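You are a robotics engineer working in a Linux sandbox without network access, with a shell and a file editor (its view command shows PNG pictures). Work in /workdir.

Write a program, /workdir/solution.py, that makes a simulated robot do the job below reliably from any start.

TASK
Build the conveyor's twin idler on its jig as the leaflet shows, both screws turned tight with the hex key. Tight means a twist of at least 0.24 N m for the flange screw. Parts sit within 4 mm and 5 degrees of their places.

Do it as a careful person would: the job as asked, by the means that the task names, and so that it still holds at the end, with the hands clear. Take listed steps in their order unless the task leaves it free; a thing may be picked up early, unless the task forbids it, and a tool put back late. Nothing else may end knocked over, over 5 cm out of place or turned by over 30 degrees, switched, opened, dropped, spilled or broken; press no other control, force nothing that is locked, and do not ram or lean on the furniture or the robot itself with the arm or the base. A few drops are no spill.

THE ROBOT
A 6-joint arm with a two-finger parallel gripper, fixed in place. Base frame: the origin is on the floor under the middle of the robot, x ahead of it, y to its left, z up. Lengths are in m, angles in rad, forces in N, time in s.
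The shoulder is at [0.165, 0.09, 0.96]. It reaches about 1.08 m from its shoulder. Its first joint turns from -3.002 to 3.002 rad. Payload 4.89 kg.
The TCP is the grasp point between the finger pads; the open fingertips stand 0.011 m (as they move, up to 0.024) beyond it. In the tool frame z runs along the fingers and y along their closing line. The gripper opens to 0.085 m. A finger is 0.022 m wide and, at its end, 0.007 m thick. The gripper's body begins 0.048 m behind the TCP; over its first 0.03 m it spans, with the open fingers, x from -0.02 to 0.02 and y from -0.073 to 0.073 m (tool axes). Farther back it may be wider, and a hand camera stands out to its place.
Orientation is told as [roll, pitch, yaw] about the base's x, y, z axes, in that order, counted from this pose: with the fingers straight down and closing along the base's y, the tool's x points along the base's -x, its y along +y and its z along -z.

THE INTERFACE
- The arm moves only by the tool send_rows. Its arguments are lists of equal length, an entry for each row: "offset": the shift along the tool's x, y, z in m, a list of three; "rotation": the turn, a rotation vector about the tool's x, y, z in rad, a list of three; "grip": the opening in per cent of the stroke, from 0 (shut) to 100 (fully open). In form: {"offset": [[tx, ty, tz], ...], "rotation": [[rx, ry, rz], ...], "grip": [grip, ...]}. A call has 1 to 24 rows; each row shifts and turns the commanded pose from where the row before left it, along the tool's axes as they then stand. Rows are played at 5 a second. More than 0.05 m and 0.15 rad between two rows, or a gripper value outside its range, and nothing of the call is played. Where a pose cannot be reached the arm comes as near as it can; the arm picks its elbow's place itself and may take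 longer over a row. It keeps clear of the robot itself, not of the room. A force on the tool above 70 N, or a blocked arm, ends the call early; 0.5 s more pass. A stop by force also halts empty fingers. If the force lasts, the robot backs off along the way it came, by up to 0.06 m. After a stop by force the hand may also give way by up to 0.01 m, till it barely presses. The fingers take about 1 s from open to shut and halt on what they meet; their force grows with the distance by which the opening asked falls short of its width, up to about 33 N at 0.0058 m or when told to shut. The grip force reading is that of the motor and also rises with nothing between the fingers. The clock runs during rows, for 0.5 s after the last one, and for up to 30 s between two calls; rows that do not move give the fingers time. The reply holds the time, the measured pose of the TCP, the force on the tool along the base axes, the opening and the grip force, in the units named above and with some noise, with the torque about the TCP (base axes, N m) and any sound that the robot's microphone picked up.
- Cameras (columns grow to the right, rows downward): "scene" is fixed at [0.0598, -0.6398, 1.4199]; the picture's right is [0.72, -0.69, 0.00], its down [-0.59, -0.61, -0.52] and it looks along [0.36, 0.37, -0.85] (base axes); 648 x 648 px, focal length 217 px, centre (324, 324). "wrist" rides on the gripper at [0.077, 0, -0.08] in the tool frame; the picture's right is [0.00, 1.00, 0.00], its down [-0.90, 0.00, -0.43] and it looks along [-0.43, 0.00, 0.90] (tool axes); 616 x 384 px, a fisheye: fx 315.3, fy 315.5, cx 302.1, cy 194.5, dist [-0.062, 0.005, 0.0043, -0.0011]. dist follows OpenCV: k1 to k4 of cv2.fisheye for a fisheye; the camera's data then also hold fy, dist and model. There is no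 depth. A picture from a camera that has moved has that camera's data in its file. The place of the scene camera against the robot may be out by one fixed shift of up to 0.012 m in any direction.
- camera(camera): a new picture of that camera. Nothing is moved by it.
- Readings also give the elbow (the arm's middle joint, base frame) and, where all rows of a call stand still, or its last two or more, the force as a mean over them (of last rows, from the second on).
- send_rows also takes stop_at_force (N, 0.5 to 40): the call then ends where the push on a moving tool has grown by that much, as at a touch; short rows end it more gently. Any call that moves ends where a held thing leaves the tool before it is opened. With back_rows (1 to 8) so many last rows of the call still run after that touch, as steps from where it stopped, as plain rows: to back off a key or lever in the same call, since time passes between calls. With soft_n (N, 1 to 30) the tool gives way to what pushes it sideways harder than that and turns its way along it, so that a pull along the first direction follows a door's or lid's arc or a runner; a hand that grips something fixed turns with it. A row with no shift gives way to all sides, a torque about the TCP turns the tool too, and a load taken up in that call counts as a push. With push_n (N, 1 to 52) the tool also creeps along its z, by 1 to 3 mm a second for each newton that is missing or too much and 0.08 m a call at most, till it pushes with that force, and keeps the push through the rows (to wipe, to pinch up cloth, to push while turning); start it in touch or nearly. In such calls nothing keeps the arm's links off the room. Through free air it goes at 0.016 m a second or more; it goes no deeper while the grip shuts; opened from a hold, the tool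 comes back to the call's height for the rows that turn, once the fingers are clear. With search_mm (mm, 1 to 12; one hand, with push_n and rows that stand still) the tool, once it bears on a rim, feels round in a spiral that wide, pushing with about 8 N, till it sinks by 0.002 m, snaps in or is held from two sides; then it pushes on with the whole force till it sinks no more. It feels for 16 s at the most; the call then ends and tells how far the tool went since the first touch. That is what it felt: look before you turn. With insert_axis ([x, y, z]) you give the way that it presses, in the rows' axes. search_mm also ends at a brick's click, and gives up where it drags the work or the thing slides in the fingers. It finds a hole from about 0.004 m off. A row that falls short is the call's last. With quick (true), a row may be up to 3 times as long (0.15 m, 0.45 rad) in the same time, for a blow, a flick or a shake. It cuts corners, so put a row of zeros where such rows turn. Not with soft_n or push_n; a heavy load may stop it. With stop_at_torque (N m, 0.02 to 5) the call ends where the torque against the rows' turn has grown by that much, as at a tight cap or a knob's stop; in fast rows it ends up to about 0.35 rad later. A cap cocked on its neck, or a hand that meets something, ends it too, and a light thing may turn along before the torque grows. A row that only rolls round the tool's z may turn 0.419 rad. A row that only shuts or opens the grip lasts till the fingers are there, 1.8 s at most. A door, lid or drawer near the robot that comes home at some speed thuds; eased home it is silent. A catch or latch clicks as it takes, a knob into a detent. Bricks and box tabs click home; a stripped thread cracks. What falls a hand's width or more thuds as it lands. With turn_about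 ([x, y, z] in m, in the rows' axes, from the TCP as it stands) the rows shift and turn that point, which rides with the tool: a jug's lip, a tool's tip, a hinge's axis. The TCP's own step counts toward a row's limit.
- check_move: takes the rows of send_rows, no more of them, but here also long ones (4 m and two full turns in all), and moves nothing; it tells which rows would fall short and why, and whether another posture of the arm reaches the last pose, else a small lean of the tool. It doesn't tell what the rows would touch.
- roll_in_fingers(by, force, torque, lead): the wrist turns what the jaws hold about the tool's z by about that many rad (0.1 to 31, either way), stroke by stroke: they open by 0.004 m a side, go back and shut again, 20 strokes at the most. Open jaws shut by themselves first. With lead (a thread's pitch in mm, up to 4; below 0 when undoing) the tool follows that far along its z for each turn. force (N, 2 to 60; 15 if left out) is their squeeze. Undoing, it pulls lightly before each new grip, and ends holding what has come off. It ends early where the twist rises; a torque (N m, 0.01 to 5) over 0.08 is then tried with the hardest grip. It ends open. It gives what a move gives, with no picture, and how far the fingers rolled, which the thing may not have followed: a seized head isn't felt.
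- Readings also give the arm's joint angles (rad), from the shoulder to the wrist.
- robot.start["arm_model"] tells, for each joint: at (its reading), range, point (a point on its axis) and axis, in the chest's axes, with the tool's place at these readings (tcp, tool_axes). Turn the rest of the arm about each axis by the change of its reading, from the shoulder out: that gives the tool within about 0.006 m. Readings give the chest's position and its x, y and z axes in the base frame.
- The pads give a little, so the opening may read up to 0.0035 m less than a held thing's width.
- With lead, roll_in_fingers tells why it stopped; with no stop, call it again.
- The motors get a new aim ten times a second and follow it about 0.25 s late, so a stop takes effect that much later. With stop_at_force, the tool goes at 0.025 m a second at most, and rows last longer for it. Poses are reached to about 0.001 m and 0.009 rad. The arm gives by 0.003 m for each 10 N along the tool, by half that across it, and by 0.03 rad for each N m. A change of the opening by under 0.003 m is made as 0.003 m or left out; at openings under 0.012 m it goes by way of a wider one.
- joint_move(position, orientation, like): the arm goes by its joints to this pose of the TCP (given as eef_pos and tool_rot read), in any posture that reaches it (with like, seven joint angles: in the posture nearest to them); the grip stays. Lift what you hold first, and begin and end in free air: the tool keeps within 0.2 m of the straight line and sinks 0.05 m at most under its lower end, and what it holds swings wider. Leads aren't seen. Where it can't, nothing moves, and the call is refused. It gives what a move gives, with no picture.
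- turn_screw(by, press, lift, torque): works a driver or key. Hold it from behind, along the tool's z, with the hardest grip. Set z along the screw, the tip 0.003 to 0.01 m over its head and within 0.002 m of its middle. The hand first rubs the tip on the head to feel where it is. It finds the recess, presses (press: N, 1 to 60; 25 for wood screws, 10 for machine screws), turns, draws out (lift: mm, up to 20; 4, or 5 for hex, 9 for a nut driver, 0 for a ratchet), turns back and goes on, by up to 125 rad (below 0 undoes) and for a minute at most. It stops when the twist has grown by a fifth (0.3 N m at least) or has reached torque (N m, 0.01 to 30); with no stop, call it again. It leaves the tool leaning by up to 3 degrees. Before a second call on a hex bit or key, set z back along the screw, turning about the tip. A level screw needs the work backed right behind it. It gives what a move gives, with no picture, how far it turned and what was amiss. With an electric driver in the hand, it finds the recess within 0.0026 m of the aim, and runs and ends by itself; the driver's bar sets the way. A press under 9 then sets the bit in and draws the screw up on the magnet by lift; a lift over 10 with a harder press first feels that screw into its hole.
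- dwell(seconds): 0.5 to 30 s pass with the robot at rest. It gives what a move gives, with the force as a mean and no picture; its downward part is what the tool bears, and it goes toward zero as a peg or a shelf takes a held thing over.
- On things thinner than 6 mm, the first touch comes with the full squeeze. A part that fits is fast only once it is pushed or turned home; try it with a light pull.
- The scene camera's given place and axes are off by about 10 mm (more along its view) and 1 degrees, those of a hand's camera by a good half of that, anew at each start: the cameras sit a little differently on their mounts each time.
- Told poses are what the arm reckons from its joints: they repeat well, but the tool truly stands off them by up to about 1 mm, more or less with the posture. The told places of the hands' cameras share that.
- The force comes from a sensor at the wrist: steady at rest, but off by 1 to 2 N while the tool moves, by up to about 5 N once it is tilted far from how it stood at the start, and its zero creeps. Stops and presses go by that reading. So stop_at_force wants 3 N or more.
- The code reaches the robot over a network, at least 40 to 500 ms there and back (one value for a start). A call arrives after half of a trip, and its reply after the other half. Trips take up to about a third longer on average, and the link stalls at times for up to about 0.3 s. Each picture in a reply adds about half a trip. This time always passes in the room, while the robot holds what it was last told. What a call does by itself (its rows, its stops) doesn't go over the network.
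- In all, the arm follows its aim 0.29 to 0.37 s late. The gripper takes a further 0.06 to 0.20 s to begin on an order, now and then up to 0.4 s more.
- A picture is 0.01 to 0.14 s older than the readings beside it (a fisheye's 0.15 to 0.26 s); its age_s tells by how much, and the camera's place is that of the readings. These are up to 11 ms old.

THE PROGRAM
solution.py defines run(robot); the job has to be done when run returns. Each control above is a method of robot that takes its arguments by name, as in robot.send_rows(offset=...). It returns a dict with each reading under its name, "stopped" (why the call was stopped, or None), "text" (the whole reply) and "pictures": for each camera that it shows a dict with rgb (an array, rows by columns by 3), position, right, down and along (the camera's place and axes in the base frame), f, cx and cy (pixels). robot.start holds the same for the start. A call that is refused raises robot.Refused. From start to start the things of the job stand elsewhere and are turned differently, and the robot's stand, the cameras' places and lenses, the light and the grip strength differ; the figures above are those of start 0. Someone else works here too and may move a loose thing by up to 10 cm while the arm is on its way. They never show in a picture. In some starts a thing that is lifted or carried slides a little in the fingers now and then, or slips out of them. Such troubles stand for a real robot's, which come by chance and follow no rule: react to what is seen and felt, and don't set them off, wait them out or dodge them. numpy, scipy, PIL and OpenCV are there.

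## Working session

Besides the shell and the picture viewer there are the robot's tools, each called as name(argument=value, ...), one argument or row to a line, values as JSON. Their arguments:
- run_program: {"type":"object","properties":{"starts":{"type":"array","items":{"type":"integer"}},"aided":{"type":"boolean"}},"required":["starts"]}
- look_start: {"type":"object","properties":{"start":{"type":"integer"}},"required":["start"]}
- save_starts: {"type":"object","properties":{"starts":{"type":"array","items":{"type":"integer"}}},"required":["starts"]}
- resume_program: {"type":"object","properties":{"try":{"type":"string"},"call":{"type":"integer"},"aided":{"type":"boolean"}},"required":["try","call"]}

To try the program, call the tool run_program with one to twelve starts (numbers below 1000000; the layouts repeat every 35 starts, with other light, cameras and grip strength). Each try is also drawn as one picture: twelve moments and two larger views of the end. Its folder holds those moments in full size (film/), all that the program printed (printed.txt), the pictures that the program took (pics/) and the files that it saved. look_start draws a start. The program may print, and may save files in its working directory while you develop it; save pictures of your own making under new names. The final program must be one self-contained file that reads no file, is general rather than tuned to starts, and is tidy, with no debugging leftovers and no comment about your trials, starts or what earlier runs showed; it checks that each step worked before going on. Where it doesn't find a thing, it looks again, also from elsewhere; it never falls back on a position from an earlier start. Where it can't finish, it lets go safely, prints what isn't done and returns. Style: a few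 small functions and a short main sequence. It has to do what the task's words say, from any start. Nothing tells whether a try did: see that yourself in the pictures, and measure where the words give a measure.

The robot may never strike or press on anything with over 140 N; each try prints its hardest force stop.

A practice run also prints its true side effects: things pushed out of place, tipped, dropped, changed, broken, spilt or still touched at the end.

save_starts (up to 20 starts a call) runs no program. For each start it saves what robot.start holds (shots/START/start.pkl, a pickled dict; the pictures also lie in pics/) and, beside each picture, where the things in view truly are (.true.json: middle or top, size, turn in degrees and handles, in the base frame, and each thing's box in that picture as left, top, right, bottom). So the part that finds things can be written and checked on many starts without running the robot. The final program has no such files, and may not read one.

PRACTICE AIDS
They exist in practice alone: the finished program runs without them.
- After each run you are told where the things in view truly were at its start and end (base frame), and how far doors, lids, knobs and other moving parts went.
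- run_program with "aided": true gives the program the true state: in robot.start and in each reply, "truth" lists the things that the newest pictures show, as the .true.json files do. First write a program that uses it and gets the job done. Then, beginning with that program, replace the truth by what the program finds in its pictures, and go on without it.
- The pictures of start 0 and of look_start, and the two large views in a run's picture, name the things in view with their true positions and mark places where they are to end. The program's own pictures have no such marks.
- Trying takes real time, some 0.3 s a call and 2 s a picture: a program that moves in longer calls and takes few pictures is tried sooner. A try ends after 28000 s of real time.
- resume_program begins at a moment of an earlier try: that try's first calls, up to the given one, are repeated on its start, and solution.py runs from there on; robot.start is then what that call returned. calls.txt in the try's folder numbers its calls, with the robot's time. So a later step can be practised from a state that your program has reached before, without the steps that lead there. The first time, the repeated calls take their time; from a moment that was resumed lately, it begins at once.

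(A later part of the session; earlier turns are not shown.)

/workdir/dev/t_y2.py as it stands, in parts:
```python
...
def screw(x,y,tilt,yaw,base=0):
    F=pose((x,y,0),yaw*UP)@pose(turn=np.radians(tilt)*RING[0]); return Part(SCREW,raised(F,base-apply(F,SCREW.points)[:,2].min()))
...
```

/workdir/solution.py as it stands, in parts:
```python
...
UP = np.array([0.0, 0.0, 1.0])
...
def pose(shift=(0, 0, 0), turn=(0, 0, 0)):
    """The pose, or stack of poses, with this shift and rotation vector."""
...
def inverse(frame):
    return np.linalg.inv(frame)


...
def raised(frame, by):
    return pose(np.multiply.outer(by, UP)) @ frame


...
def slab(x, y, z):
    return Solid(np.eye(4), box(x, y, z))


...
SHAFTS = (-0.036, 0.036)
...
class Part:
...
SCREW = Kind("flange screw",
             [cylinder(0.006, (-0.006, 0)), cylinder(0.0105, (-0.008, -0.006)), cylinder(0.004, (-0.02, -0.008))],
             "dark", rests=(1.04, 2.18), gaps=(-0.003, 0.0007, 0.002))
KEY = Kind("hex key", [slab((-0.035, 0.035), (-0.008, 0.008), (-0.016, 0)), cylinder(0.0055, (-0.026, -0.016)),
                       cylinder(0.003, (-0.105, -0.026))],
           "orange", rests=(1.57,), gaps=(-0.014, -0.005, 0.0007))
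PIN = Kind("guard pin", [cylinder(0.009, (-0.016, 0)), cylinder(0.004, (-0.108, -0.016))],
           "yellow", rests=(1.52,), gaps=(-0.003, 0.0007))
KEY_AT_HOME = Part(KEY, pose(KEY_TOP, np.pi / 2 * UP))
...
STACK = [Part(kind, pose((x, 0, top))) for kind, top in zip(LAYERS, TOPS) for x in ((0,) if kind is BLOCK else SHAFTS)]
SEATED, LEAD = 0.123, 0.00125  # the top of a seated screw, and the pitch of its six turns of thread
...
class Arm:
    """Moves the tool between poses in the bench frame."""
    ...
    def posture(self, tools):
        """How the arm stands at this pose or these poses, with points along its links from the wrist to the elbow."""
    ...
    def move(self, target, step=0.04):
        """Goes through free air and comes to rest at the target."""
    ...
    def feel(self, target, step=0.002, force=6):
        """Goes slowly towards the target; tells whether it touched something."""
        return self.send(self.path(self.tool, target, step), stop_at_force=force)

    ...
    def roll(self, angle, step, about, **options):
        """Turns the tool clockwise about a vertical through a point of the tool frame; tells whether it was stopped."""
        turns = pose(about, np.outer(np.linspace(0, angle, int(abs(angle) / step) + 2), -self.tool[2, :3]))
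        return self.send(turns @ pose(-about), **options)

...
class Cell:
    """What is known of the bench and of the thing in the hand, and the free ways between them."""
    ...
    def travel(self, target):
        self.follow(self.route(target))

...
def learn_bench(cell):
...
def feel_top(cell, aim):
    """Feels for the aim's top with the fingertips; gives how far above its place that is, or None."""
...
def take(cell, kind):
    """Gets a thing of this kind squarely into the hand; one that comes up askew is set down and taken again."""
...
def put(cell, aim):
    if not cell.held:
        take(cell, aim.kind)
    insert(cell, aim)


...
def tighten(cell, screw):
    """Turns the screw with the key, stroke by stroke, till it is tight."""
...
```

View /workdir/pics/ends.png

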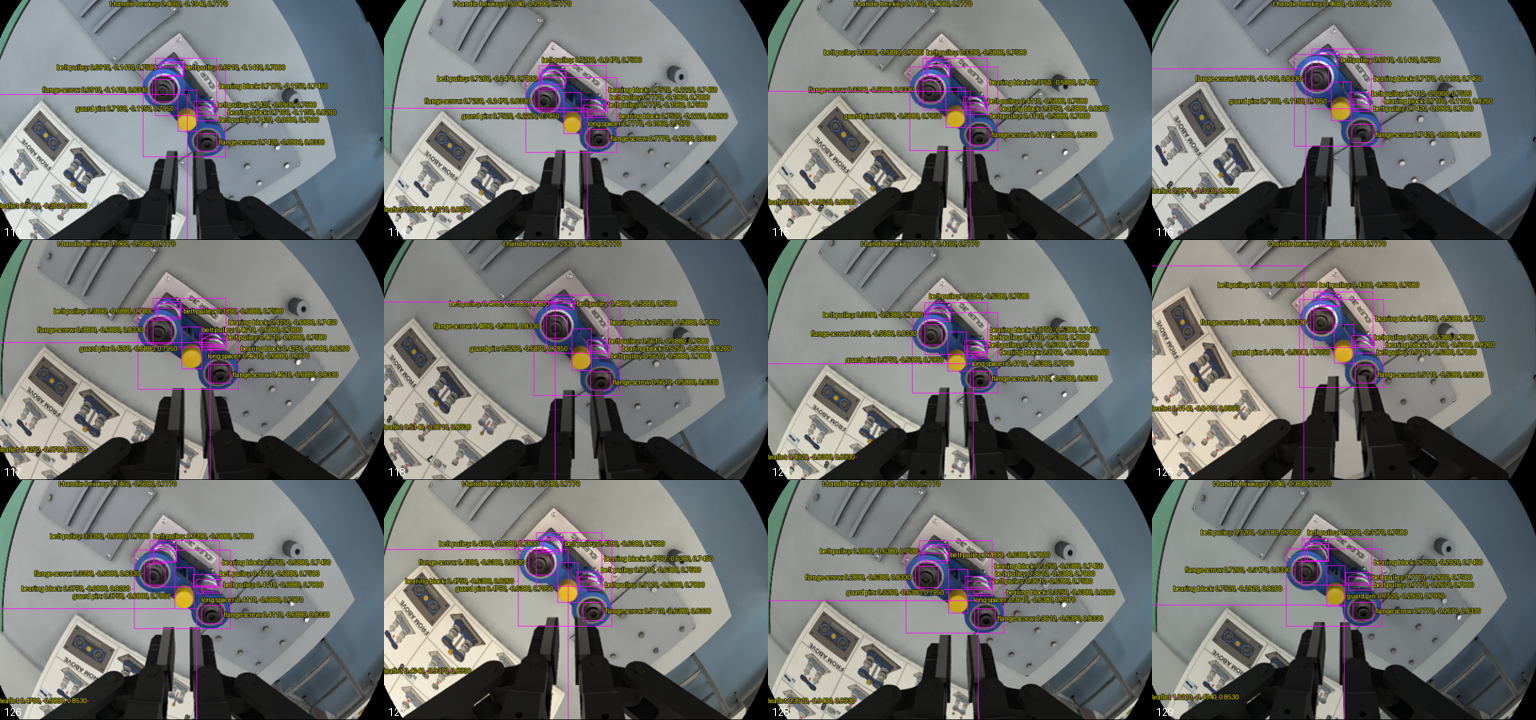

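```bash
cd /workdir && cp keep/sol_030.py solution.py && cat >> solution.py <<'EOF'


# ---- practice only: check that the finished screws withstand a twist
class _R:
    def __init__(s, r): s._r = r; s.start = dict(r.start, pictures=r.camera(camera="wrist")["pictures"])
    def __getattr__(s, n): return getattr(s._r, n)
TIGHT = 0.25
_twist = twist
def twist(arm):
    t = _twist(arm); print("twist", round(t, 2), end="; "); return t
def run(robot):
    cell = Cell(Arm(_R(robot))); screws = [Part(SCREW, pose((x, 0, SEATED))) for x in SHAFTS]
    cell.placed |= {*STACK, *screws, Part(PIN, raised(STACK[-1].frame, PIN.height))}
    cell.arm.move(raised(cell.arm.tool, 0.1)); learn_bench(cell)
    for s in screws: tighten(cell, s); print()
    put(cell, KEY_AT_HOME); feel_top(cell, screws[0])
EOF
tail -n 1 runs/030_start127/calls.txt; tail -n 1 runs/030_start118/calls.txt
```

```text
922 2067.1 s send_rows
606 1147.6 s send_rows
```

resume_program(
  try="030_start127",
  call=922,
  aided=true,
)

```text
start 127: the program crashed; ended at 2122 s after 39 calls; force stops 0; side effects: none; picture: runs/031_start127/film.png
truly, at the start (base frame, m): bearing block middle [0.323, -0.653, 0.739], turned -52.0 degrees; belt pulley middle [0.755, -0.479, 0.726], turned -145.0 degrees; belt pulley middle [0.801, -0.632, 0.726], turned -60.0 degrees; short spacer middle [0.583, -0.791, 0.724], turned -2.0 degrees; short spacer middle [0.625, -0.742, 0.729], turned -12.0 degrees; belt pulley middle [0.648, -0.679, 0.732], turned -117.0 degrees; belt pulley middle [0.526, -0.688, 0.731], turned 62.0 degrees; long spacer middle [0.763, -0.694, 0.733], turned -16.0 degrees; long spacer middle [0.388, -0.767, 0.73], turned -2.0 degrees; belt pulley middle [0.497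, -0.532, 0.726], turned -61.0 degrees; belt pulley middle [0.202, -0.744, 0.726], turned 151.0 degrees; bearing block middle [0.403, -0.508, 0.727], turned 88.0 degrees; guard pin middle [0.59, -0.503, 0.774], turned -180.0 degrees; flange screw middle [0.335, -0.518, 0.754], turned -180.0 degrees; flange screw middle [0.295, -0.518, 0.754], turned -180.0 degrees
truly, at the end (base frame, m): bearing block middle [0.475, -0.638, 0.745], turned 0.0 degrees; belt pulley middle [0.439, -0.638, 0.758], turned -119.0 degrees; belt pulley middle [0.439, -0.638, 0.78], turned -62.0 degrees; bearing block middle [0.475, -0.638, 0.826], turned 0.0 degrees; guard pin middle [0.475, -0.638, 0.795], turned 180.0 degrees; flange screw middle [0.439, -0.638, 0.833], turned 158.0 degrees; flange screw middle [0.511, -0.638, 0.833], turned 14.0 degrees
Traceback (most recent call last):
  File "solution.py", line 1348, in run
    cell.arm.move(raised(cell.arm.tool, 0.1)); learn_bench(cell)
                                               ~~~~~~~~~~~^^^^^^
  File "solution.py", line 1041, in learn_bench
    find_bench(cell.arm)
    ~~~~~~~~~~^^^^^^^^^^
  File "solution.py", line 967, in find_bench
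    raise Setback("the jig is nowhere to be seen")
<run_path>.Setback: the jig is nowhere to be seen
```

resume_program(
  try="030_start118",
  call=606,
  aided=true,
)

```text
start 118: the program crashed; ended at 1189 s after 41 calls; force stops 0; side effects: none; picture: runs/032_start118/film.png
truly, at the start (base frame, m): bearing block middle [0.302, -0.564, 0.739], turned -152.0 degrees; belt pulley middle [0.551, -0.426, 0.726], turned 74.0 degrees; belt pulley middle [0.434, -0.564, 0.732], turned 74.0 degrees; short spacer middle [0.476, -0.481, 0.724], turned -67.0 degrees; short spacer middle [0.582, -0.727, 0.724], turned 146.0 degrees; belt pulley middle [0.782, -0.739, 0.726], turned 71.0 degrees; belt pulley middle [0.42, -0.491, 0.729], turned -107.0 degrees; long spacer middle [0.8, -0.44, 0.73], turned -37.0 degrees; long spacer middle [0.524, -0.53, 0.73], turned 131.0 degrees; belt pulley middle [0.521, -0.687, 0.726], turned -89.0 degrees; belt pulley middle [0.411, -0.746, 0.726], turned 58.0 degrees; bearing block middle [0.227, -0.702, 0.73], turned -126.0 degrees; guard pin middle [0.64, -0.453, 0.774], turned -180.0 degrees; flange screw middle [0.385, -0.468, 0.754], turned -180.0 degrees; flange screw middle [0.345, -0.468, 0.754], turned -180.0 degrees
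truly, at the end (base frame, m): bearing block middle [0.525, -0.588, 0.826], turned -180.0 degrees; belt pulley middle [0.489, -0.588, 0.758], turned 76.0 degrees; belt pulley middle [0.489, -0.588, 0.78], turned -104.0 degrees; belt pulley middle [0.561, -0.588, 0.78], turned 66.0 degrees; bearing block middle [0.525, -0.588, 0.745], turned 180.0 degrees; guard pin middle [0.526, -0.587, 0.795], turned -179.0 degrees; flange screw middle [0.489, -0.588, 0.833], turned 164.0 degrees; flange screw middle [0.561, -0.588, 0.833], turned -162.0 degrees
Traceback (most recent call last):
  File "solution.py", line 1348, in run
    cell.arm.move(raised(cell.arm.tool, 0.1)); learn_bench(cell)
                                               ~~~~~~~~~~~^^^^^^
  File "solution.py", line 1041, in learn_bench
    find_bench(cell.arm)
    ~~~~~~~~~~^^^^^^^^^^
  File "solution.py", line 967, in find_bench
    raise Setback("the jig is nowhere to be seen")
<run_path>.Setback: the jig is nowhere to be seen
```

```bash
cd /workdir && python - <<'EOF'
s=open('solution.py').read()
old="    cell.arm.move(raised(cell.arm.tool, 0.1)); learn_bench(cell)\n"
new="""    cell.arm.move(raised(cell.arm.tool, 0.1))
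    pin = [t for t in robot.camera(camera="wrist")["truth"] if t["name"] == "guard pin"][0]["centre"]
    globals()["find_bench"] = lambda arm: setattr(arm, "bench", pose((pin[0], pin[1], 0.72)))
    cell.leaflet = [slab((-0.35, 0.35), (-0.5, -0.19), (0, 0.28))]; learn_bench(cell)
"""
assert old in s; open('solution.py','w').write(s.replace(old,new))
EOF
tail -n 9 solution.py | cut -c1-120
```

```text
def run(robot):
    cell = Cell(Arm(_R(robot))); screws = [Part(SCREW, pose((x, 0, SEATED))) for x in SHAFTS]
    cell.placed |= {*STACK, *screws, Part(PIN, raised(STACK[-1].frame, PIN.height))}
    cell.arm.move(raised(cell.arm.tool, 0.1))
    pin = [t for t in robot.camera(camera="wrist")["truth"] if t["name"] == "guard pin"][0]["centre"]
    globals()["find_bench"] = lambda arm: setattr(arm, "bench", pose((pin[0], pin[1], 0.72)))
    cell.leaflet = [slab((-0.35, 0.35), (-0.5, -0.19), (0, 0.28))]; learn_bench(cell)
    for s in screws: tighten(cell, s); print()
    put(cell, KEY_AT_HOME); feel_top(cell, screws[0])
```

resume_program(
  try="030_start127",
  call=922,
  aided=true,
)

```text
start 127: the program ran to its end; ended at 2294 s after 121 calls; force stops 0; side effects: none; picture: runs/033_start127/film.png
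truly, at the start (base frame, m): bearing block middle [0.323, -0.653, 0.739], turned -52.0 degrees; belt pulley middle [0.755, -0.479, 0.726], turned -145.0 degrees; belt pulley middle [0.801, -0.632, 0.726], turned -60.0 degrees; short spacer middle [0.583, -0.791, 0.724], turned -2.0 degrees; short spacer middle [0.625, -0.742, 0.729], turned -12.0 degrees; belt pulley middle [0.648, -0.679, 0.732], turned -117.0 degrees; belt pulley middle [0.526, -0.688, 0.731], turned 62.0 degrees; long spacer middle [0.763, -0.694, 0.733], turned -16.0 degrees; long spacer middle [0.388, -0.767, 0.73], turned -2.0 degrees; belt pulley middle [0.497, -0.532, 0.726], turned -61.0 degrees; belt pulley middle [0.202, -0.744, 0.726], turned 151.0 degrees; bearing block middle [0.403, -0.508, 0.727], turned 88.0 degrees; guard pin middle [0.59, -0.503, 0.774], turned -180.0 degrees; flange screw middle [0.335, -0.518, 0.754], turned -180.0 degrees; flange screw middle [0.295, -0.518, 0.754], turned -180.0 degrees
truly, at the end (base frame, m): bearing block middle [0.475, -0.638, 0.745], turned 0.0 degrees; belt pulley middle [0.511, -0.638, 0.758], turned -141.0 degrees; belt pulley middle [0.511, -0.638, 0.813], turned -52.0 degrees; belt pulley middle [0.439, -0.638, 0.758], turned -119.0 degrees; long spacer middle [0.511, -0.638, 0.797], turned -16.0 degrees; long spacer middle [0.439, -0.638, 0.797], turned -2.0 degrees; belt pulley middle [0.439, -0.638, 0.78], turned -62.0 degrees; belt pulley middle [0.511, -0.638, 0.78], turned 173.0 degrees; bearing block middle [0.475, -0.638, 0.826], turned 0.0 degrees; guard pin middle [0.475, -0.638, 0.795], turned 180.0 degrees; flange screw middle [0.439, -0.638, 0.833], turned 152.0 degrees; flange screw middle [0.511, -0.638, 0.833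], turned 6.0 degrees; t-handle hex key middle [0.246, -0.518, 0.777], turned -90.0 degrees; leaflet middle [0.464, -0.937, 0.853], turned 174.0 degrees
twist -0.03; twist -0.02; twist -0.02; twist 0.08; twist 0.7; 
twist -0.02; twist -0.04; twist -0.02; twist -0.02; twist 0.22; twist 0.49;
```

resume_program(
  try="030_start118",
  call=606,
  aided=true,
)

```text
start 118: the program ran to its end; ended at 1338 s after 129 calls; force stops 0; side effects: none; picture: runs/034_start118/film.png
truly, at the start (base frame, m): bearing block middle [0.302, -0.564, 0.739], turned -152.0 degrees; belt pulley middle [0.551, -0.426, 0.726], turned 74.0 degrees; belt pulley middle [0.434, -0.564, 0.732], turned 74.0 degrees; short spacer middle [0.476, -0.481, 0.724], turned -67.0 degrees; short spacer middle [0.582, -0.727, 0.724], turned 146.0 degrees; belt pulley middle [0.782, -0.739, 0.726], turned 71.0 degrees; belt pulley middle [0.42, -0.491, 0.729], turned -107.0 degrees; long spacer middle [0.8, -0.44, 0.73], turned -37.0 degrees; long spacer middle [0.524, -0.53, 0.73], turned 131.0 degrees; belt pulley middle [0.521, -0.687, 0.726], turned -89.0 degrees; belt pulley middle [0.411, -0.746, 0.726], turned 58.0 degrees; bearing block middle [0.227, -0.702, 0.73], turned -126.0 degrees; guard pin middle [0.64, -0.453, 0.774], turned -180.0 degrees; flange screw middle [0.385, -0.468, 0.754], turned -180.0 degrees; flange screw middle [0.345, -0.468, 0.754], turned -180.0 degrees
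truly, at the end (base frame, m): bearing block middle [0.525, -0.588, 0.826], turned -180.0 degrees; belt pulley middle [0.561, -0.588, 0.758], turned 70.0 degrees; belt pulley middle [0.489, -0.588, 0.758], turned 76.0 degrees; belt pulley middle [0.561, -0.588, 0.813], turned 77.0 degrees; belt pulley middle [0.489, -0.588, 0.78], turned -104.0 degrees; long spacer middle [0.489, -0.588, 0.797], turned -37.0 degrees; long spacer middle [0.561, -0.588, 0.797], turned 131.0 degrees; belt pulley middle [0.561, -0.588, 0.78], turned 66.0 degrees; bearing block middle [0.525, -0.588, 0.745], turned 180.0 degrees; guard pin middle [0.526, -0.587, 0.795], turned -179.0 degrees; flange screw middle [0.489, -0.588, 0.833], turned 155.0 degrees; flange screw middle [0.561, -0.588, 0.833], turned -172.0 degrees; t-handle hex key middle [0.296, -0.468, 0.777], turned -90.0 degrees; leaflet middle [0.514, -0.901, 0.853], turned -175.0 degrees
twist 0.0; twist 0.0; twist -0.01; twist 0.0; twist 0.07; twist 0.45; 
twist 0.01; twist 0.0; twist 0.0; twist 0.0; twist 0.0; twist 0.2; twist 0.67;
```

```bash
cd /workdir && cp solution.py keep/torque_check.py && cp keep/sol_030.py solution.py && cmp solution.py runs/030_start129/solution.py && echo restored
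```

```text
restored
```

```bash
cd /workdir && sed -n '180,200p' runs/029_start106/events.txt | grep "roll\|stroke" | sed -E 's/.*(stroke|roll) ([-0-9.]+) .*\[[^,]*, [^,]*, ([^]]*)\] tcp.*/\1 \2: \3/' | tr '\n' ';'; echo; cp keep/torque_check.py solution.py && python - <<'EOF'
s=open('solution.py').read()
s=s.replace("    for s in screws: tighten(cell, s); print()\n","    for s in screws: probe(cell, s); print()\n").replace("twist = twist\n","twist = twist\n")
s+='''
def probe(cell, screw):
    arm, over = cell.arm, raised(screw.frame, KEY.depth)
    if not cell.held: take(cell, KEY)
    key = cell.held.frame
    tool = over @ pose(turn=(arm.posture(over @ inverse(key)).roll + 2.0) * UP) @ inverse(key)
    cell.travel(raised(tool, 0.016)); idle = _twist(arm); arm.feel(raised(tool, -0.008), force=4); T = []; t = 0
    for i in range(150):
        if t < 0.04: arm.roll(0.02, 0.04, key[:3, 3], push_n=6)
        else: arm.roll(0.004, 0.04, key[:3, 3])
        t = _twist(arm) - idle; T.append(round(t, 2))
        if t > 0.26: break
    print(len(T), T[-12:]); arm.roll(-0.05, 0.05, key[:3, 3]); arm.move(raised(arm.tool, 0.02), 0.005)
'''
open('solution.py','w').write(s)
EOF
```

```text
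roll -1.03: 0.01;roll -1.01: 0.02;roll -0.98: 0.01;roll -0.94: 0.01;roll -0.91: 0.07;roll -0.88: 0.38;roll -0.92: 0.03;roll 2.17: 0.02;roll 2.20: 0.01;roll 2.23: 0.01;roll 2.26: 0.06;roll 2.29: 0.34;roll 2.33: 0.37;roll 2.37: 0.43;roll 2.33: 0.01;
```

resume_program(
  try="030_start118",
  call=606,
  aided=true,
)

```text
start 118: the program ran to its end; ended at 1420 s after 220 calls; force stops 0; side effects: none; picture: runs/035_start118/film.png
truly, at the start (base frame, m): bearing block middle [0.302, -0.564, 0.739], turned -152.0 degrees; belt pulley middle [0.551, -0.426, 0.726], turned 74.0 degrees; belt pulley middle [0.434, -0.564, 0.732], turned 74.0 degrees; short spacer middle [0.476, -0.481, 0.724], turned -67.0 degrees; short spacer middle [0.582, -0.727, 0.724], turned 146.0 degrees; belt pulley middle [0.782, -0.739, 0.726], turned 71.0 degrees; belt pulley middle [0.42, -0.491, 0.729], turned -107.0 degrees; long spacer middle [0.8, -0.44, 0.73], turned -37.0 degrees; long spacer middle [0.524, -0.53, 0.73], turned 131.0 degrees; belt pulley middle [0.521, -0.687, 0.726], turned -89.0 degrees; belt pulley middle [0.411, -0.746, 0.726], turned 58.0 degrees; bearing block middle [0.227, -0.702, 0.73], turned -126.0 degrees; guard pin middle [0.64, -0.453, 0.774], turned -180.0 degrees; flange screw middle [0.385, -0.468, 0.754], turned -180.0 degrees; flange screw middle [0.345, -0.468, 0.754], turned -180.0 degrees
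truly, at the end (base frame, m): bearing block middle [0.525, -0.588, 0.826], turned -180.0 degrees; belt pulley middle [0.561, -0.588, 0.758], turned 70.0 degrees; belt pulley middle [0.489, -0.588, 0.758], turned 76.0 degrees; belt pulley middle [0.561, -0.588, 0.813], turned 77.0 degrees; belt pulley middle [0.489, -0.588, 0.78], turned -104.0 degrees; long spacer middle [0.489, -0.588, 0.797], turned -37.0 degrees; long spacer middle [0.561, -0.588, 0.797], turned 131.0 degrees; belt pulley middle [0.561, -0.588, 0.78], turned 66.0 degrees; bearing block middle [0.525, -0.588, 0.745], turned 180.0 degrees; guard pin middle [0.526, -0.587, 0.795], turned -179.0 degrees; flange screw middle [0.489, -0.588, 0.833], turned 164.0 degrees; flange screw middle [0.561, -0.588, 0.833], turned -162.0 degrees; t-handle hex key middle [0.293, -0.466, 0.777], turned -90.0 degrees; leaflet middle [0.514, -0.901, 0.853], turned -175.0 degrees
42 [0.0, 0.01, 0.0, 0.01, 0.01, 0.0, 0.03, 0.0, 0.16, 0.15, 0.19, 0.33]

16 [-0.01, 0.0, -0.01, -0.02, -0.01, -0.01, -0.02, 0.0, 0.03, 0.23, 0.21, 0.33]
```

```bash
cd /workdir && cp solution.py keep/torque_check.py && cp keep/sol_030.py solution.py && cmp solution.py runs/030_start129/solution.py && echo restored
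```

```text
restored
```

```bash
cd /workdir
cmp solution.py keep/sol_030.py && echo same
```

```text
same
```

run_program(
  starts=[130,131,132,133,134,135,136,137,138,139],
  aided=false,
)

```text
start 130: the program ran to its end; ended at 1652 s after 877 calls; force stops 0; side effects: none; picture: runs/036_start130/film.png
truly, at the start (base frame, m): bearing block middle [0.108, -0.605, 0.731], turned -65.0 degrees; belt pulley middle [0.493, -0.612, 0.726], turned -151.0 degrees; belt pulley middle [0.731, -0.681, 0.726], turned 35.0 degrees; short spacer middle [0.739, -0.608, 0.724], turned -178.0 degrees; short spacer middle [0.62, -0.523, 0.724], turned -156.0 degrees; belt pulley middle [0.689, -0.545, 0.726], turned 142.0 degrees; belt pulley middle [0.438, -0.545, 0.726], turned -87.0 degrees; long spacer middle [0.38, -0.784, 0.73], turned -66.0 degrees; long spacer middle [0.594, -0.673, 0.736], turned -66.0 degrees; belt pulley middle [0.58, -0.832, 0.726], turned 118.0 degrees; belt pulley middle [0.341, -0.52, 0.726], turned -134.0 degrees; bearing block middle [0.259, -0.767, 0.737], turned 98.0 degrees; guard pin middle [0.54, -0.553, 0.774], turned -180.0 degrees; flange screw middle [0.285, -0.568, 0.754], turned -180.0 degrees; flange screw middle [0.245, -0.568, 0.754], turned -180.0 degrees; t-handle hex key middle [0.195, -0.568, 0.776], turned -90.0 degrees
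truly, at the end (base frame, m): bearing block middle [0.425, -0.688, 0.745], turned 0.0 degrees; belt pulley middle [0.461, -0.688, 0.78], turned -129.0 degrees; belt pulley middle [0.389, -0.688, 0.758], turned 143.0 degrees; belt pulley middle [0.461, -0.688, 0.758], turned -90.0 degrees; belt pulley middle [0.389, -0.688, 0.78], turned -107.0 degrees; bearing block middle [0.425, -0.688, 0.826], turned 180.0 degrees; guard pin middle [0.425, -0.688, 0.795], turned -180.0 degrees; flange screw middle [0.389, -0.688, 0.833], turned -170.0 degrees; flange screw middle [0.461, -0.688, 0.833], turned -164.0 degrees; t-handle hex key middle [0.197, -0.567, 0.777], turned -90.0 degrees; leaflet middle [0.466, -0.982, 0.853], turned 178.0 degrees
Setback: the arm was stopped: stopped in row 5: the held thing left the tool; the commanded pose is now the measured one
Setback: the long spacer does not go into its place

start 131: the program ran to its end; ended at 1230 s after 624 calls; force stops 0; side effects: none; picture: runs/036_start131/film.png
truly, at the start (base frame, m): bearing block middle [0.128, -0.619, 0.734], turned 90.0 degrees; belt pulley middle [0.631, -0.688, 0.732], turned 165.0 degrees; belt pulley middle [0.341, -0.683, 0.73], turned 169.0 degrees; short spacer middle [0.481, -0.767, 0.724], turned 26.0 degrees; short spacer middle [0.736, -0.747, 0.724], turned 23.0 degrees; belt pulley middle [0.727, -0.67, 0.726], turned 132.0 degrees; belt pulley middle [0.568, -0.597, 0.732], turned -125.0 degrees; long spacer middle [0.476, -0.678, 0.736], turned -27.0 degrees; long spacer middle [0.254, -0.771, 0.73], turned 136.0 degrees; belt pulley middle [0.645, -0.479, 0.726], turned -20.0 degrees; belt pulley middle [0.391, -0.481, 0.726],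 turned 136.0 degrees; bearing block middle [0.18, -0.752, 0.73], turned 90.0 degrees; guard pin middle [0.54, -0.503, 0.774], turned -180.0 degrees; flange screw middle [0.285, -0.518, 0.754], turned -180.0 degrees; flange screw middle [0.245, -0.518, 0.754], turned -180.0 degrees; t-handle hex key middle [0.195, -0.518, 0.776], turned -90.0 degrees
truly, at the end (base frame, m): bearing block middle [0.426, -0.638, 0.826], turned -180.0 degrees; belt pulley middle [0.461, -0.638, 0.78], turned 135.0 degrees; belt pulley middle [0.389, -0.638, 0.758], turned -131.0 degrees; long spacer middle [0.461, -0.638, 0.797], turned -26.0 degrees; belt pulley middle [0.461, -0.638, 0.758], turned -25.0 degrees; belt pulley middle [0.389, -0.638, 0.78], turned 137.0 degrees; bearing block middle [0.425, -0.638, 0.745], turned 0.0 degrees; guard pin middle [0.426, -0.638, 0.795], turned -180.0 degrees; flange screw middle [0.389, -0.638, 0.833], turned -171.0 degrees; flange screw middle [0.461, -0.638, 0.833], turned -163.0 degrees; t-handle hex key middle [0.193, -0.518, 0.777], turned -90.0 degrees; leaflet middle [0.454, -0.924, 0.853], turned -175.0 degrees

start 132: the program ran to its end; ended at 1224 s after 622 calls; force stops 0; side effects: none; picture: runs/036_start132/film.png
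truly, at the start (base frame, m): bearing block middle [0.355, -0.735, 0.73], turned 87.0 degrees; belt pulley middle [0.664, -0.484, 0.726], turned -27.0 degrees; belt pulley middle [0.23, -0.563, 0.73], turned -76.0 degrees; short spacer middle [0.441, -0.766, 0.724], turned 70.0 degrees; short spacer middle [0.694, -0.612, 0.724], turned 103.0 degrees; belt pulley middle [0.615, -0.729, 0.732], turned -165.0 degrees; belt pulley middle [0.509, -0.752, 0.73], turned 135.0 degrees; long spacer middle [0.556, -0.51, 0.73], turned -64.0 degrees; long spacer middle [0.585, -0.6, 0.736], turned 21.0 degrees; belt pulley middle [0.387, -0.501, 0.726], turned 62.0 degrees; belt pulley middle [0.267, -0.73, 0.726], turned 105.0 degrees; bearing block middle [0.067, -0.585, 0.731], turned 83.0 degrees; guard pin middle [0.49, -0.503, 0.774], turned -180.0 degrees; flange screw middle [0.235, -0.518, 0.754], turned -180.0 degrees; flange screw middle [0.195, -0.518, 0.754], turned -180.0 degrees; t-handle hex key middle [0.145, -0.518, 0.776], turned -90.0 degrees
truly, at the end (base frame, m): bearing block middle [0.375, -0.638, 0.745], turned 0.0 degrees; belt pulley middle [0.339, -0.638, 0.758], turned -23.0 degrees; belt pulley middle [0.411, -0.638, 0.78], turned -134.0 degrees; long spacer middle [0.411, -0.638, 0.797], turned -65.0 degrees; belt pulley middle [0.339, -0.638, 0.78], turned 61.0 degrees; belt pulley middle [0.411, -0.638, 0.758], turned 124.0 degrees; bearing block middle [0.375, -0.638, 0.826], turned 0.0 degrees; guard pin middle [0.376, -0.638, 0.795], turned 179.0 degrees; flange screw middle [0.339, -0.638, 0.833], turned -157.0 degrees; flange screw middle [0.411, -0.638, 0.833], turned -163.0 degrees; t-handle hex key middle [0.146, -0.518,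 0.777], turned -90.0 degrees; leaflet middle [0.395, -0.95, 0.853], turned -168.0 degrees

start 133: the program ran to its end; ended at 1292 s after 588 calls; force stops 0; side effects: none; picture: runs/036_start133/film.png
truly, at the start (base frame, m): bearing block middle [0.843, -0.325, 0.727], turned -94.0 degrees; belt pulley middle [0.589, -0.053, 0.726], turned -92.0 degrees; belt pulley middle [0.694, 0.102, 0.732], turned 16.0 degrees; short spacer middle [0.711, 0.167, 0.73], turned 23.0 degrees; short spacer middle [0.635, 0.225, 0.724], turned -59.0 degrees; belt pulley middle [0.882, 0.068, 0.726], turned -1.0 degrees; belt pulley middle [0.868, 0.226, 0.726], turned -79.0 degrees; long spacer middle [0.644, 0.059, 0.736], turned 4.0 degrees; long spacer middle [0.823, -0.11, 0.73], turned 173.0 degrees; belt pulley middle [0.609, -0.127, 0.726], turned 69.0 degrees; belt pulley middle [0.857, -0.058, 0.726], turned 65.0 degrees; bearing block middle [0.705, -0.428, 0.727], turned -109.0 degrees; guard pin middle [0.603, 0.04, 0.774], turned -90.0 degrees; flange screw middle [0.618, -0.215, 0.754], turned -90.0 degrees; flange screw middle [0.618, -0.255, 0.754], turned -90.0 degrees; t-handle hex key middle [0.618, -0.305, 0.776], turned 0.0 degrees
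truly, at the end (base frame, m): bearing block middle [0.738, -0.074, 0.745], turned -90.0 degrees; belt pulley middle [0.738, -0.039, 0.78], turned 43.0 degrees; belt pulley middle [0.738, -0.038, 0.758], turned 19.0 degrees; belt pulley middle [0.738, -0.111, 0.758], turned -66.0 degrees; long spacer middle [0.738, -0.038, 0.797], turned 5.0 degrees; belt pulley middle [0.738, -0.111, 0.78], turned 43.0 degrees; bearing block middle [0.738, -0.075, 0.826], turned -90.0 degrees; guard pin middle [0.739, -0.074, 0.795], turned -91.0 degrees; flange screw middle [0.738, -0.111, 0.833], turned -81.0 degrees; flange screw middle [0.738, -0.039, 0.833], turned -88.0 degrees; t-handle hex key middle [0.617, -0.307, 0.777], turned 0.0 degrees; leaflet middle [1.039, -0.024, 0.853], turned -83.0 degrees

start 134: the program ran to its end; ended at 1429 s after 760 calls; force stops 0; side effects: none; picture: runs/036_start134/film.png
truly, at the start (base frame, m): bearing block middle [0.345, -0.469, 0.727], turned 28.0 degrees; belt pulley middle [0.296, -0.58, 0.731], turned -80.0 degrees; belt pulley middle [0.447, -0.494, 0.726], turned 4.0 degrees; short spacer middle [0.7, -0.564, 0.724], turned -179.0 degrees; short spacer middle [0.587, -0.622, 0.73], turned 9.0 degrees; belt pulley middle [0.645, -0.554, 0.732], turned 15.0 degrees; belt pulley middle [0.465, -0.393, 0.726], turned 115.0 degrees; long spacer middle [0.654, -0.628, 0.736], turned 56.0 degrees; long spacer middle [0.529, -0.617, 0.736], turned -176.0 degrees; belt pulley middle [0.616, -0.847, 0.726], turned 131.0 degrees; belt pulley middle [0.239, -0.428, 0.729], turned -17.0 degrees; bearing block middle [0.144, -0.67, 0.732], turned 98.0 degrees; guard pin middle [0.49, -0.453, 0.774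], turned -180.0 degrees; flange screw middle [0.235, -0.468, 0.754], turned -180.0 degrees; flange screw middle [0.195, -0.468, 0.754], turned -180.0 degrees; t-handle hex key middle [0.145, -0.468, 0.776], turned -90.0 degrees
truly, at the end (base frame, m): bearing block middle [0.375, -0.588, 0.745], turned 0.0 degrees; belt pulley middle [0.339, -0.588, 0.78], turned 14.0 degrees; belt pulley middle [0.411, -0.588, 0.758], turned 18.0 degrees; belt pulley middle [0.339, -0.588, 0.758], turned 110.0 degrees; belt pulley middle [0.411, -0.588, 0.78], turned -2.0 degrees; bearing block middle [0.375, -0.588, 0.826], turned 180.0 degrees; guard pin middle [0.376, -0.588, 0.795], turned -180.0 degrees; flange screw middle [0.339, -0.588, 0.833], turned -151.0 degrees; flange screw middle [0.411, -0.588, 0.833], turned -164.0 degrees; t-handle hex key middle [0.145, -0.468, 0.777], turned -90.0 degrees; leaflet middle [0.325, -0.881, 0.853], turned 179.0 degrees
Setback: the arm was stopped: stopped in row 5: the held thing left the tool; the commanded pose is now the measured one
Setback: the pulley is not where it was

start 135: the program ran to its end; ended at 3957 s after 2593 calls; force stops 0; side effects: none; picture: runs/036_start135/film.png
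truly, at the start (base frame, m): bearing block middle [0.481, -0.433, 0.727], turned -137.0 degrees; belt pulley middle [0.74, 0.036, 0.726], turned -160.0 degrees; belt pulley middle [0.675, 0.09, 0.726], turned 150.0 degrees; short spacer middle [0.799, -0.033, 0.724], turned 86.0 degrees; short spacer middle [0.569, -0.141, 0.729], turned -53.0 degrees; belt pulley middle [0.549, 0.005, 0.726], turned -145.0 degrees; belt pulley middle [0.861, -0.127, 0.726], turned -49.0 degrees; long spacer middle [0.579, 0.067, 0.73], turned -74.0 degrees; long spacer middle [0.629, -0.284, 0.73], turned 100.0 degrees; belt pulley middle [0.541, -0.301, 0.73], turned 64.0 degrees; belt pulley middle [0.217, -0.325, 0.726], turned -138.0 degrees; bearing block middle [0.454, -0.123, 0.727], turned 91.0 degrees; guard pin middle [0.525, -0.045, 0.774], turned -135.0 degrees; flange screw middle [0.356, -0.236, 0.754], turned -135.0 degrees; flange screw middle [0.327, -0.264, 0.754], turned -135.0 degrees; t-handle hex key middle [0.292, -0.299, 0.776], turned -45.0 degrees
truly, at the end (base frame, m): bearing block middle [0.539, -0.222, 0.827], turned -135.0 degrees; belt pulley middle [0.565, -0.196, 0.758], turned -159.0 degrees; belt pulley middle [0.514, -0.247, 0.78], turned 149.0 degrees; belt pulley middle [0.565, -0.196, 0.78], turned -145.0 degrees; belt pulley middle [0.514, -0.247, 0.758], turned -53.0 degrees; long spacer middle [0.565, -0.196, 0.797], turned -73.0 degrees; long spacer middle [0.514, -0.247, 0.797], turned 100.0 degrees; belt pulley middle [0.565, -0.196, 0.813], turned 65.0 degrees; belt pulley middle [0.514, -0.247, 0.813], turned -138.0 degrees; bearing block middle [0.54, -0.221, 0.745], turned 45.0 degrees; guard pin middle [0.525, -0.045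, 0.774], turned -135.0 degrees; flange screw middle [0.514, -0.247, 0.834], turned -175.0 degrees; flange screw middle [0.565, -0.196, 0.834], turned 161.0 degrees; t-handle hex key middle [0.444, -0.156, 0.728], turned -166.0 degrees
Setback: the arm was stopped: stopped in row 7: the held thing left the tool; the commanded pose is now the measured one
Setback: the hex key cannot be held squarely
Setback: the arm was stopped: stopped in row 5: the held thing left the tool; the commanded pose is now the measured one
Setback: the arm was stopped: stopped in row 5: the held thing left the tool; the commanded pose is now the measured one
Setback: the arm was stopped: stopped in row 2: the held thing left the tool; the commanded pose is now the measured one
Setback: what is needed next was not found in a place where the hand has room
Setback: the hex key cannot be held squarely
Setback: the hex key cannot be held squarely
Setback: what was set down has rolled away
Setback: the hex key cannot be held squarely
Stopped: too many setbacks. Not done: tighten flange screw, tighten flange screw, put hex key, put guard pin

start 136: the program ran to its end; ended at 1506 s after 701 calls; force stops 0; side effects: none; picture: runs/036_start136/film.png
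truly, at the start (base frame, m): bearing block middle [0.237, -0.555, 0.741], turned -180.0 degrees; belt pulley middle [0.492, -0.495, 0.726], turned -109.0 degrees; belt pulley middle [0.356, -0.502, 0.726], turned 20.0 degrees; short spacer middle [0.426, -0.494, 0.724], turned 95.0 degrees; short spacer middle [0.494, -0.58, 0.73], turned -26.0 degrees; belt pulley middle [0.751, -0.475, 0.726], turned 178.0 degrees; belt pulley middle [0.264, -0.429, 0.729], turned -92.0 degrees; long spacer middle [0.537, -0.733, 0.73], turned -163.0 degrees; long spacer middle [0.587, -0.524, 0.736], turned 13.0 degrees; belt pulley middle [0.701, -0.764, 0.726], turned 29.0 degrees; belt pulley middle [0.38, -0.682, 0.726], turned -100.0 degrees; bearing block middle [0.237, -0.621, 0.741], turned -180.0 degrees; guard pin middle [0.54, -0.453, 0.774], turned -180.0 degrees; flange screw middle [0.285, -0.468, 0.754], turned -180.0 degrees; flange screw middle [0.245, -0.468, 0.754], turned -180.0 degrees; t-handle hex key middle [0.195, -0.468, 0.776], turned -90.0 degrees
truly, at the end (base frame, m): bearing block middle [0.425, -0.588, 0.745], turned 180.0 degrees; belt pulley middle [0.461, -0.588, 0.78], turned -109.0 degrees; belt pulley middle [0.389, -0.588, 0.78], turned 15.0 degrees; belt pulley middle [0.389, -0.588, 0.758], turned -169.0 degrees; belt pulley middle [0.389, -0.588, 0.813], turned -90.0 degrees; long spacer middle [0.389, -0.588, 0.797], turned -164.0 degrees; belt pulley middle [0.461, -0.588, 0.758], turned -94.0 degrees; bearing block middle [0.425, -0.588, 0.826], turned -180.0 degrees; guard pin middle [0.426, -0.588, 0.795], turned -180.0 degrees; flange screw middle [0.389, -0.588, 0.833], turned -171.0 degrees; flange screw middle [0.461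, -0.588, 0.833], turned -160.0 degrees; t-handle hex key middle [0.192, -0.466, 0.777], turned -90.0 degrees; leaflet middle [0.412, -0.903, 0.853], turned 170.0 degrees
Setback: the arm was stopped: stopped in row 5: the held thing left the tool; the commanded pose is now the measured one

start 137: the program ran to its end; ended at 1429 s after 722 calls; force stops 0; side effects: none; picture: runs/036_start137/film.png
truly, at the start (base frame, m): bearing block middle [0.416, -0.437, 0.727], turned -178.0 degrees; belt pulley middle [0.761, -0.663, 0.726], turned 96.0 degrees; belt pulley middle [0.6, -0.721, 0.726], turned -48.0 degrees; short spacer middle [0.662, -0.493, 0.73], turned -171.0 degrees; short spacer middle [0.452, -0.508, 0.724], turned -1.0 degrees; belt pulley middle [0.381, -0.525, 0.726], turned -135.0 degrees; belt pulley middle [0.73, -0.442, 0.726], turned 137.0 degrees; long spacer middle [0.638, -0.43, 0.73], turned -165.0 degrees; long spacer middle [0.708, -0.684, 0.734], turned 30.0 degrees; belt pulley middle [0.746, -0.585, 0.726], turned 150.0 degrees; belt pulley middle [0.305, -0.7, 0.726], turned 95.0 degrees; bearing block middle [0.43, -0.71, 0.727], turned 7.0 degrees; guard pin middle [0.54, -0.453, 0.774], turned -180.0 degrees; flange screw middle [0.285, -0.468, 0.754], turned -180.0 degrees; flange screw middle [0.245, -0.468, 0.754], turned -180.0 degrees
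truly, at the end (base frame, m): bearing block middle [0.425, -0.588, 0.745], turned -180.0 degrees; belt pulley middle [0.461, -0.588, 0.758], turned -42.0 degrees; belt pulley middle [0.389, -0.588, 0.78], turned 136.0 degrees; belt pulley middle [0.389, -0.588, 0.758], turned 162.0 degrees; belt pulley middle [0.461, -0.588, 0.78], turned 102.0 degrees; bearing block middle [0.425, -0.588, 0.826], turned 0.0 degrees; guard pin middle [0.426, -0.587, 0.795], turned 179.0 degrees; flange screw middle [0.389, -0.588, 0.833], turned -171.0 degrees; flange screw middle [0.461, -0.588, 0.833], turned -161.0 degrees; t-handle hex key middle [0.195, -0.467, 0.777], turned -90.0 degrees; leaflet middle [0.491, -0.896, 0.853], turned -175.0 degrees
Setback: the pulley is not where it was

start 138: the program ran to its end; ended at 1113 s after 585 calls; force stops 0; side effects: none; picture: runs/036_start138/film.png
truly, at the start (base frame, m): bearing block middle [0.02, -0.628, 0.731], turned -140.0 degrees; belt pulley middle [0.278, -0.588, 0.731], turned 63.0 degrees; belt pulley middle [0.587, -0.74, 0.726], turned 80.0 degrees; short spacer middle [0.243, -0.449, 0.724], turned 0.0 degrees; short spacer middle [0.335, -0.408, 0.724], turned 112.0 degrees; belt pulley middle [0.5, -0.378, 0.726], turned 130.0 degrees; belt pulley middle [0.415, -0.531, 0.732], turned 128.0 degrees; long spacer middle [0.542, -0.585, 0.736], turned -13.0 degrees; long spacer middle [0.56, -0.644, 0.734], turned -115.0 degrees; belt pulley middle [0.591, -0.386, 0.726], turned -92.0 degrees; belt pulley middle [0.157, -0.657, 0.726], turned -144.0 degrees; bearing block middle [0.282, -0.382, 0.727], turned 119.0 degrees; guard pin middle [0.44, -0.403, 0.774], turned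 -180.0 degrees; flange screw middle [0.185, -0.418, 0.754], turned -180.0 degrees; flange screw middle [0.145, -0.418, 0.754], turned -180.0 degrees
truly, at the end (base frame, m): bearing block middle [0.325, -0.538, 0.826], turned 180.0 degrees; belt pulley middle [0.289, -0.538, 0.78], turned 132.0 degrees; belt pulley middle [0.361, -0.538, 0.78], turned 131.0 degrees; long spacer middle [0.361, -0.538, 0.797], turned -108.0 degrees; belt pulley middle [0.361, -0.538, 0.758], turned -90.0 degrees; belt pulley middle [0.289, -0.538, 0.758], turned -121.0 degrees; bearing block middle [0.325, -0.538, 0.745], turned -180.0 degrees; guard pin middle [0.325, -0.538, 0.795], turned -180.0 degrees; flange screw middle [0.289, -0.538, 0.833], turned -156.0 degrees; flange screw middle [0.361, -0.538, 0.833], turned -162.0 degrees; t-handle hex key middle [0.094, -0.416, 0.777], turned -90.0 degrees; leaflet middle [0.262, -0.825, 0.853], turned 174.0 degrees

start 139: the program ran to its end; ended at 1164 s after 618 calls; force stops 0; side effects: none; picture: runs/036_start139/film.png
truly, at the start (base frame, m): bearing block middle [0.296, -0.655, 0.731], turned 103.0 degrees; belt pulley middle [0.678, -0.456, 0.726], turned -166.0 degrees; belt pulley middle [0.349, -0.475, 0.726], turned -131.0 degrees; short spacer middle [0.43, -0.444, 0.724], turned -141.0 degrees; short spacer middle [0.55, -0.693, 0.729], turned -61.0 degrees; belt pulley middle [0.713, -0.529, 0.726], turned -30.0 degrees; belt pulley middle [0.299, -0.539, 0.73], turned -7.0 degrees; long spacer middle [0.41, -0.497, 0.73], turned 50.0 degrees; long spacer middle [0.668, -0.749, 0.73], turned -36.0 degrees; belt pulley middle [0.598, -0.808, 0.726], turned -178.0 degrees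; belt pulley middle [0.154, -0.746, 0.726], turned 57.0 degrees; bearing block middle [0.021, -0.667, 0.727], turned 91.0 degrees; guard pin middle [0.49, -0.453, 0.774], turned -180.0 degrees; flange screw middle [0.235, -0.468, 0.754], turned -180.0 degrees; flange screw middle [0.195, -0.468, 0.754], turned -180.0 degrees; t-handle hex key middle [0.145, -0.468, 0.776], turned -90.0 degrees
truly, at the end (base frame, m): bearing block middle [0.375, -0.588, 0.826], turned -180.0 degrees; belt pulley middle [0.411, -0.588, 0.758], turned -169.0 degrees; belt pulley middle [0.411, -0.588, 0.78], turned -132.0 degrees; belt pulley middle [0.339, -0.588, 0.758], turned -25.0 degrees; long spacer middle [0.411, -0.588, 0.797], turned -45.0 degrees; belt pulley middle [0.339, -0.588, 0.78], turned 79.0 degrees; bearing block middle [0.375, -0.588, 0.745], turned -180.0 degrees; guard pin middle [0.376, -0.588, 0.795], turned -180.0 degrees; flange screw middle [0.339, -0.588, 0.833], turned -170.0 degrees; flange screw middle [0.411, -0.588, 0.833], turned -163.0 degrees; t-handle hex key middle [0.144, -0.469, 0.777], turned -90.0 degrees; leaflet middle [0.346, -0.901, 0.853], turned 175.0 degrees
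```

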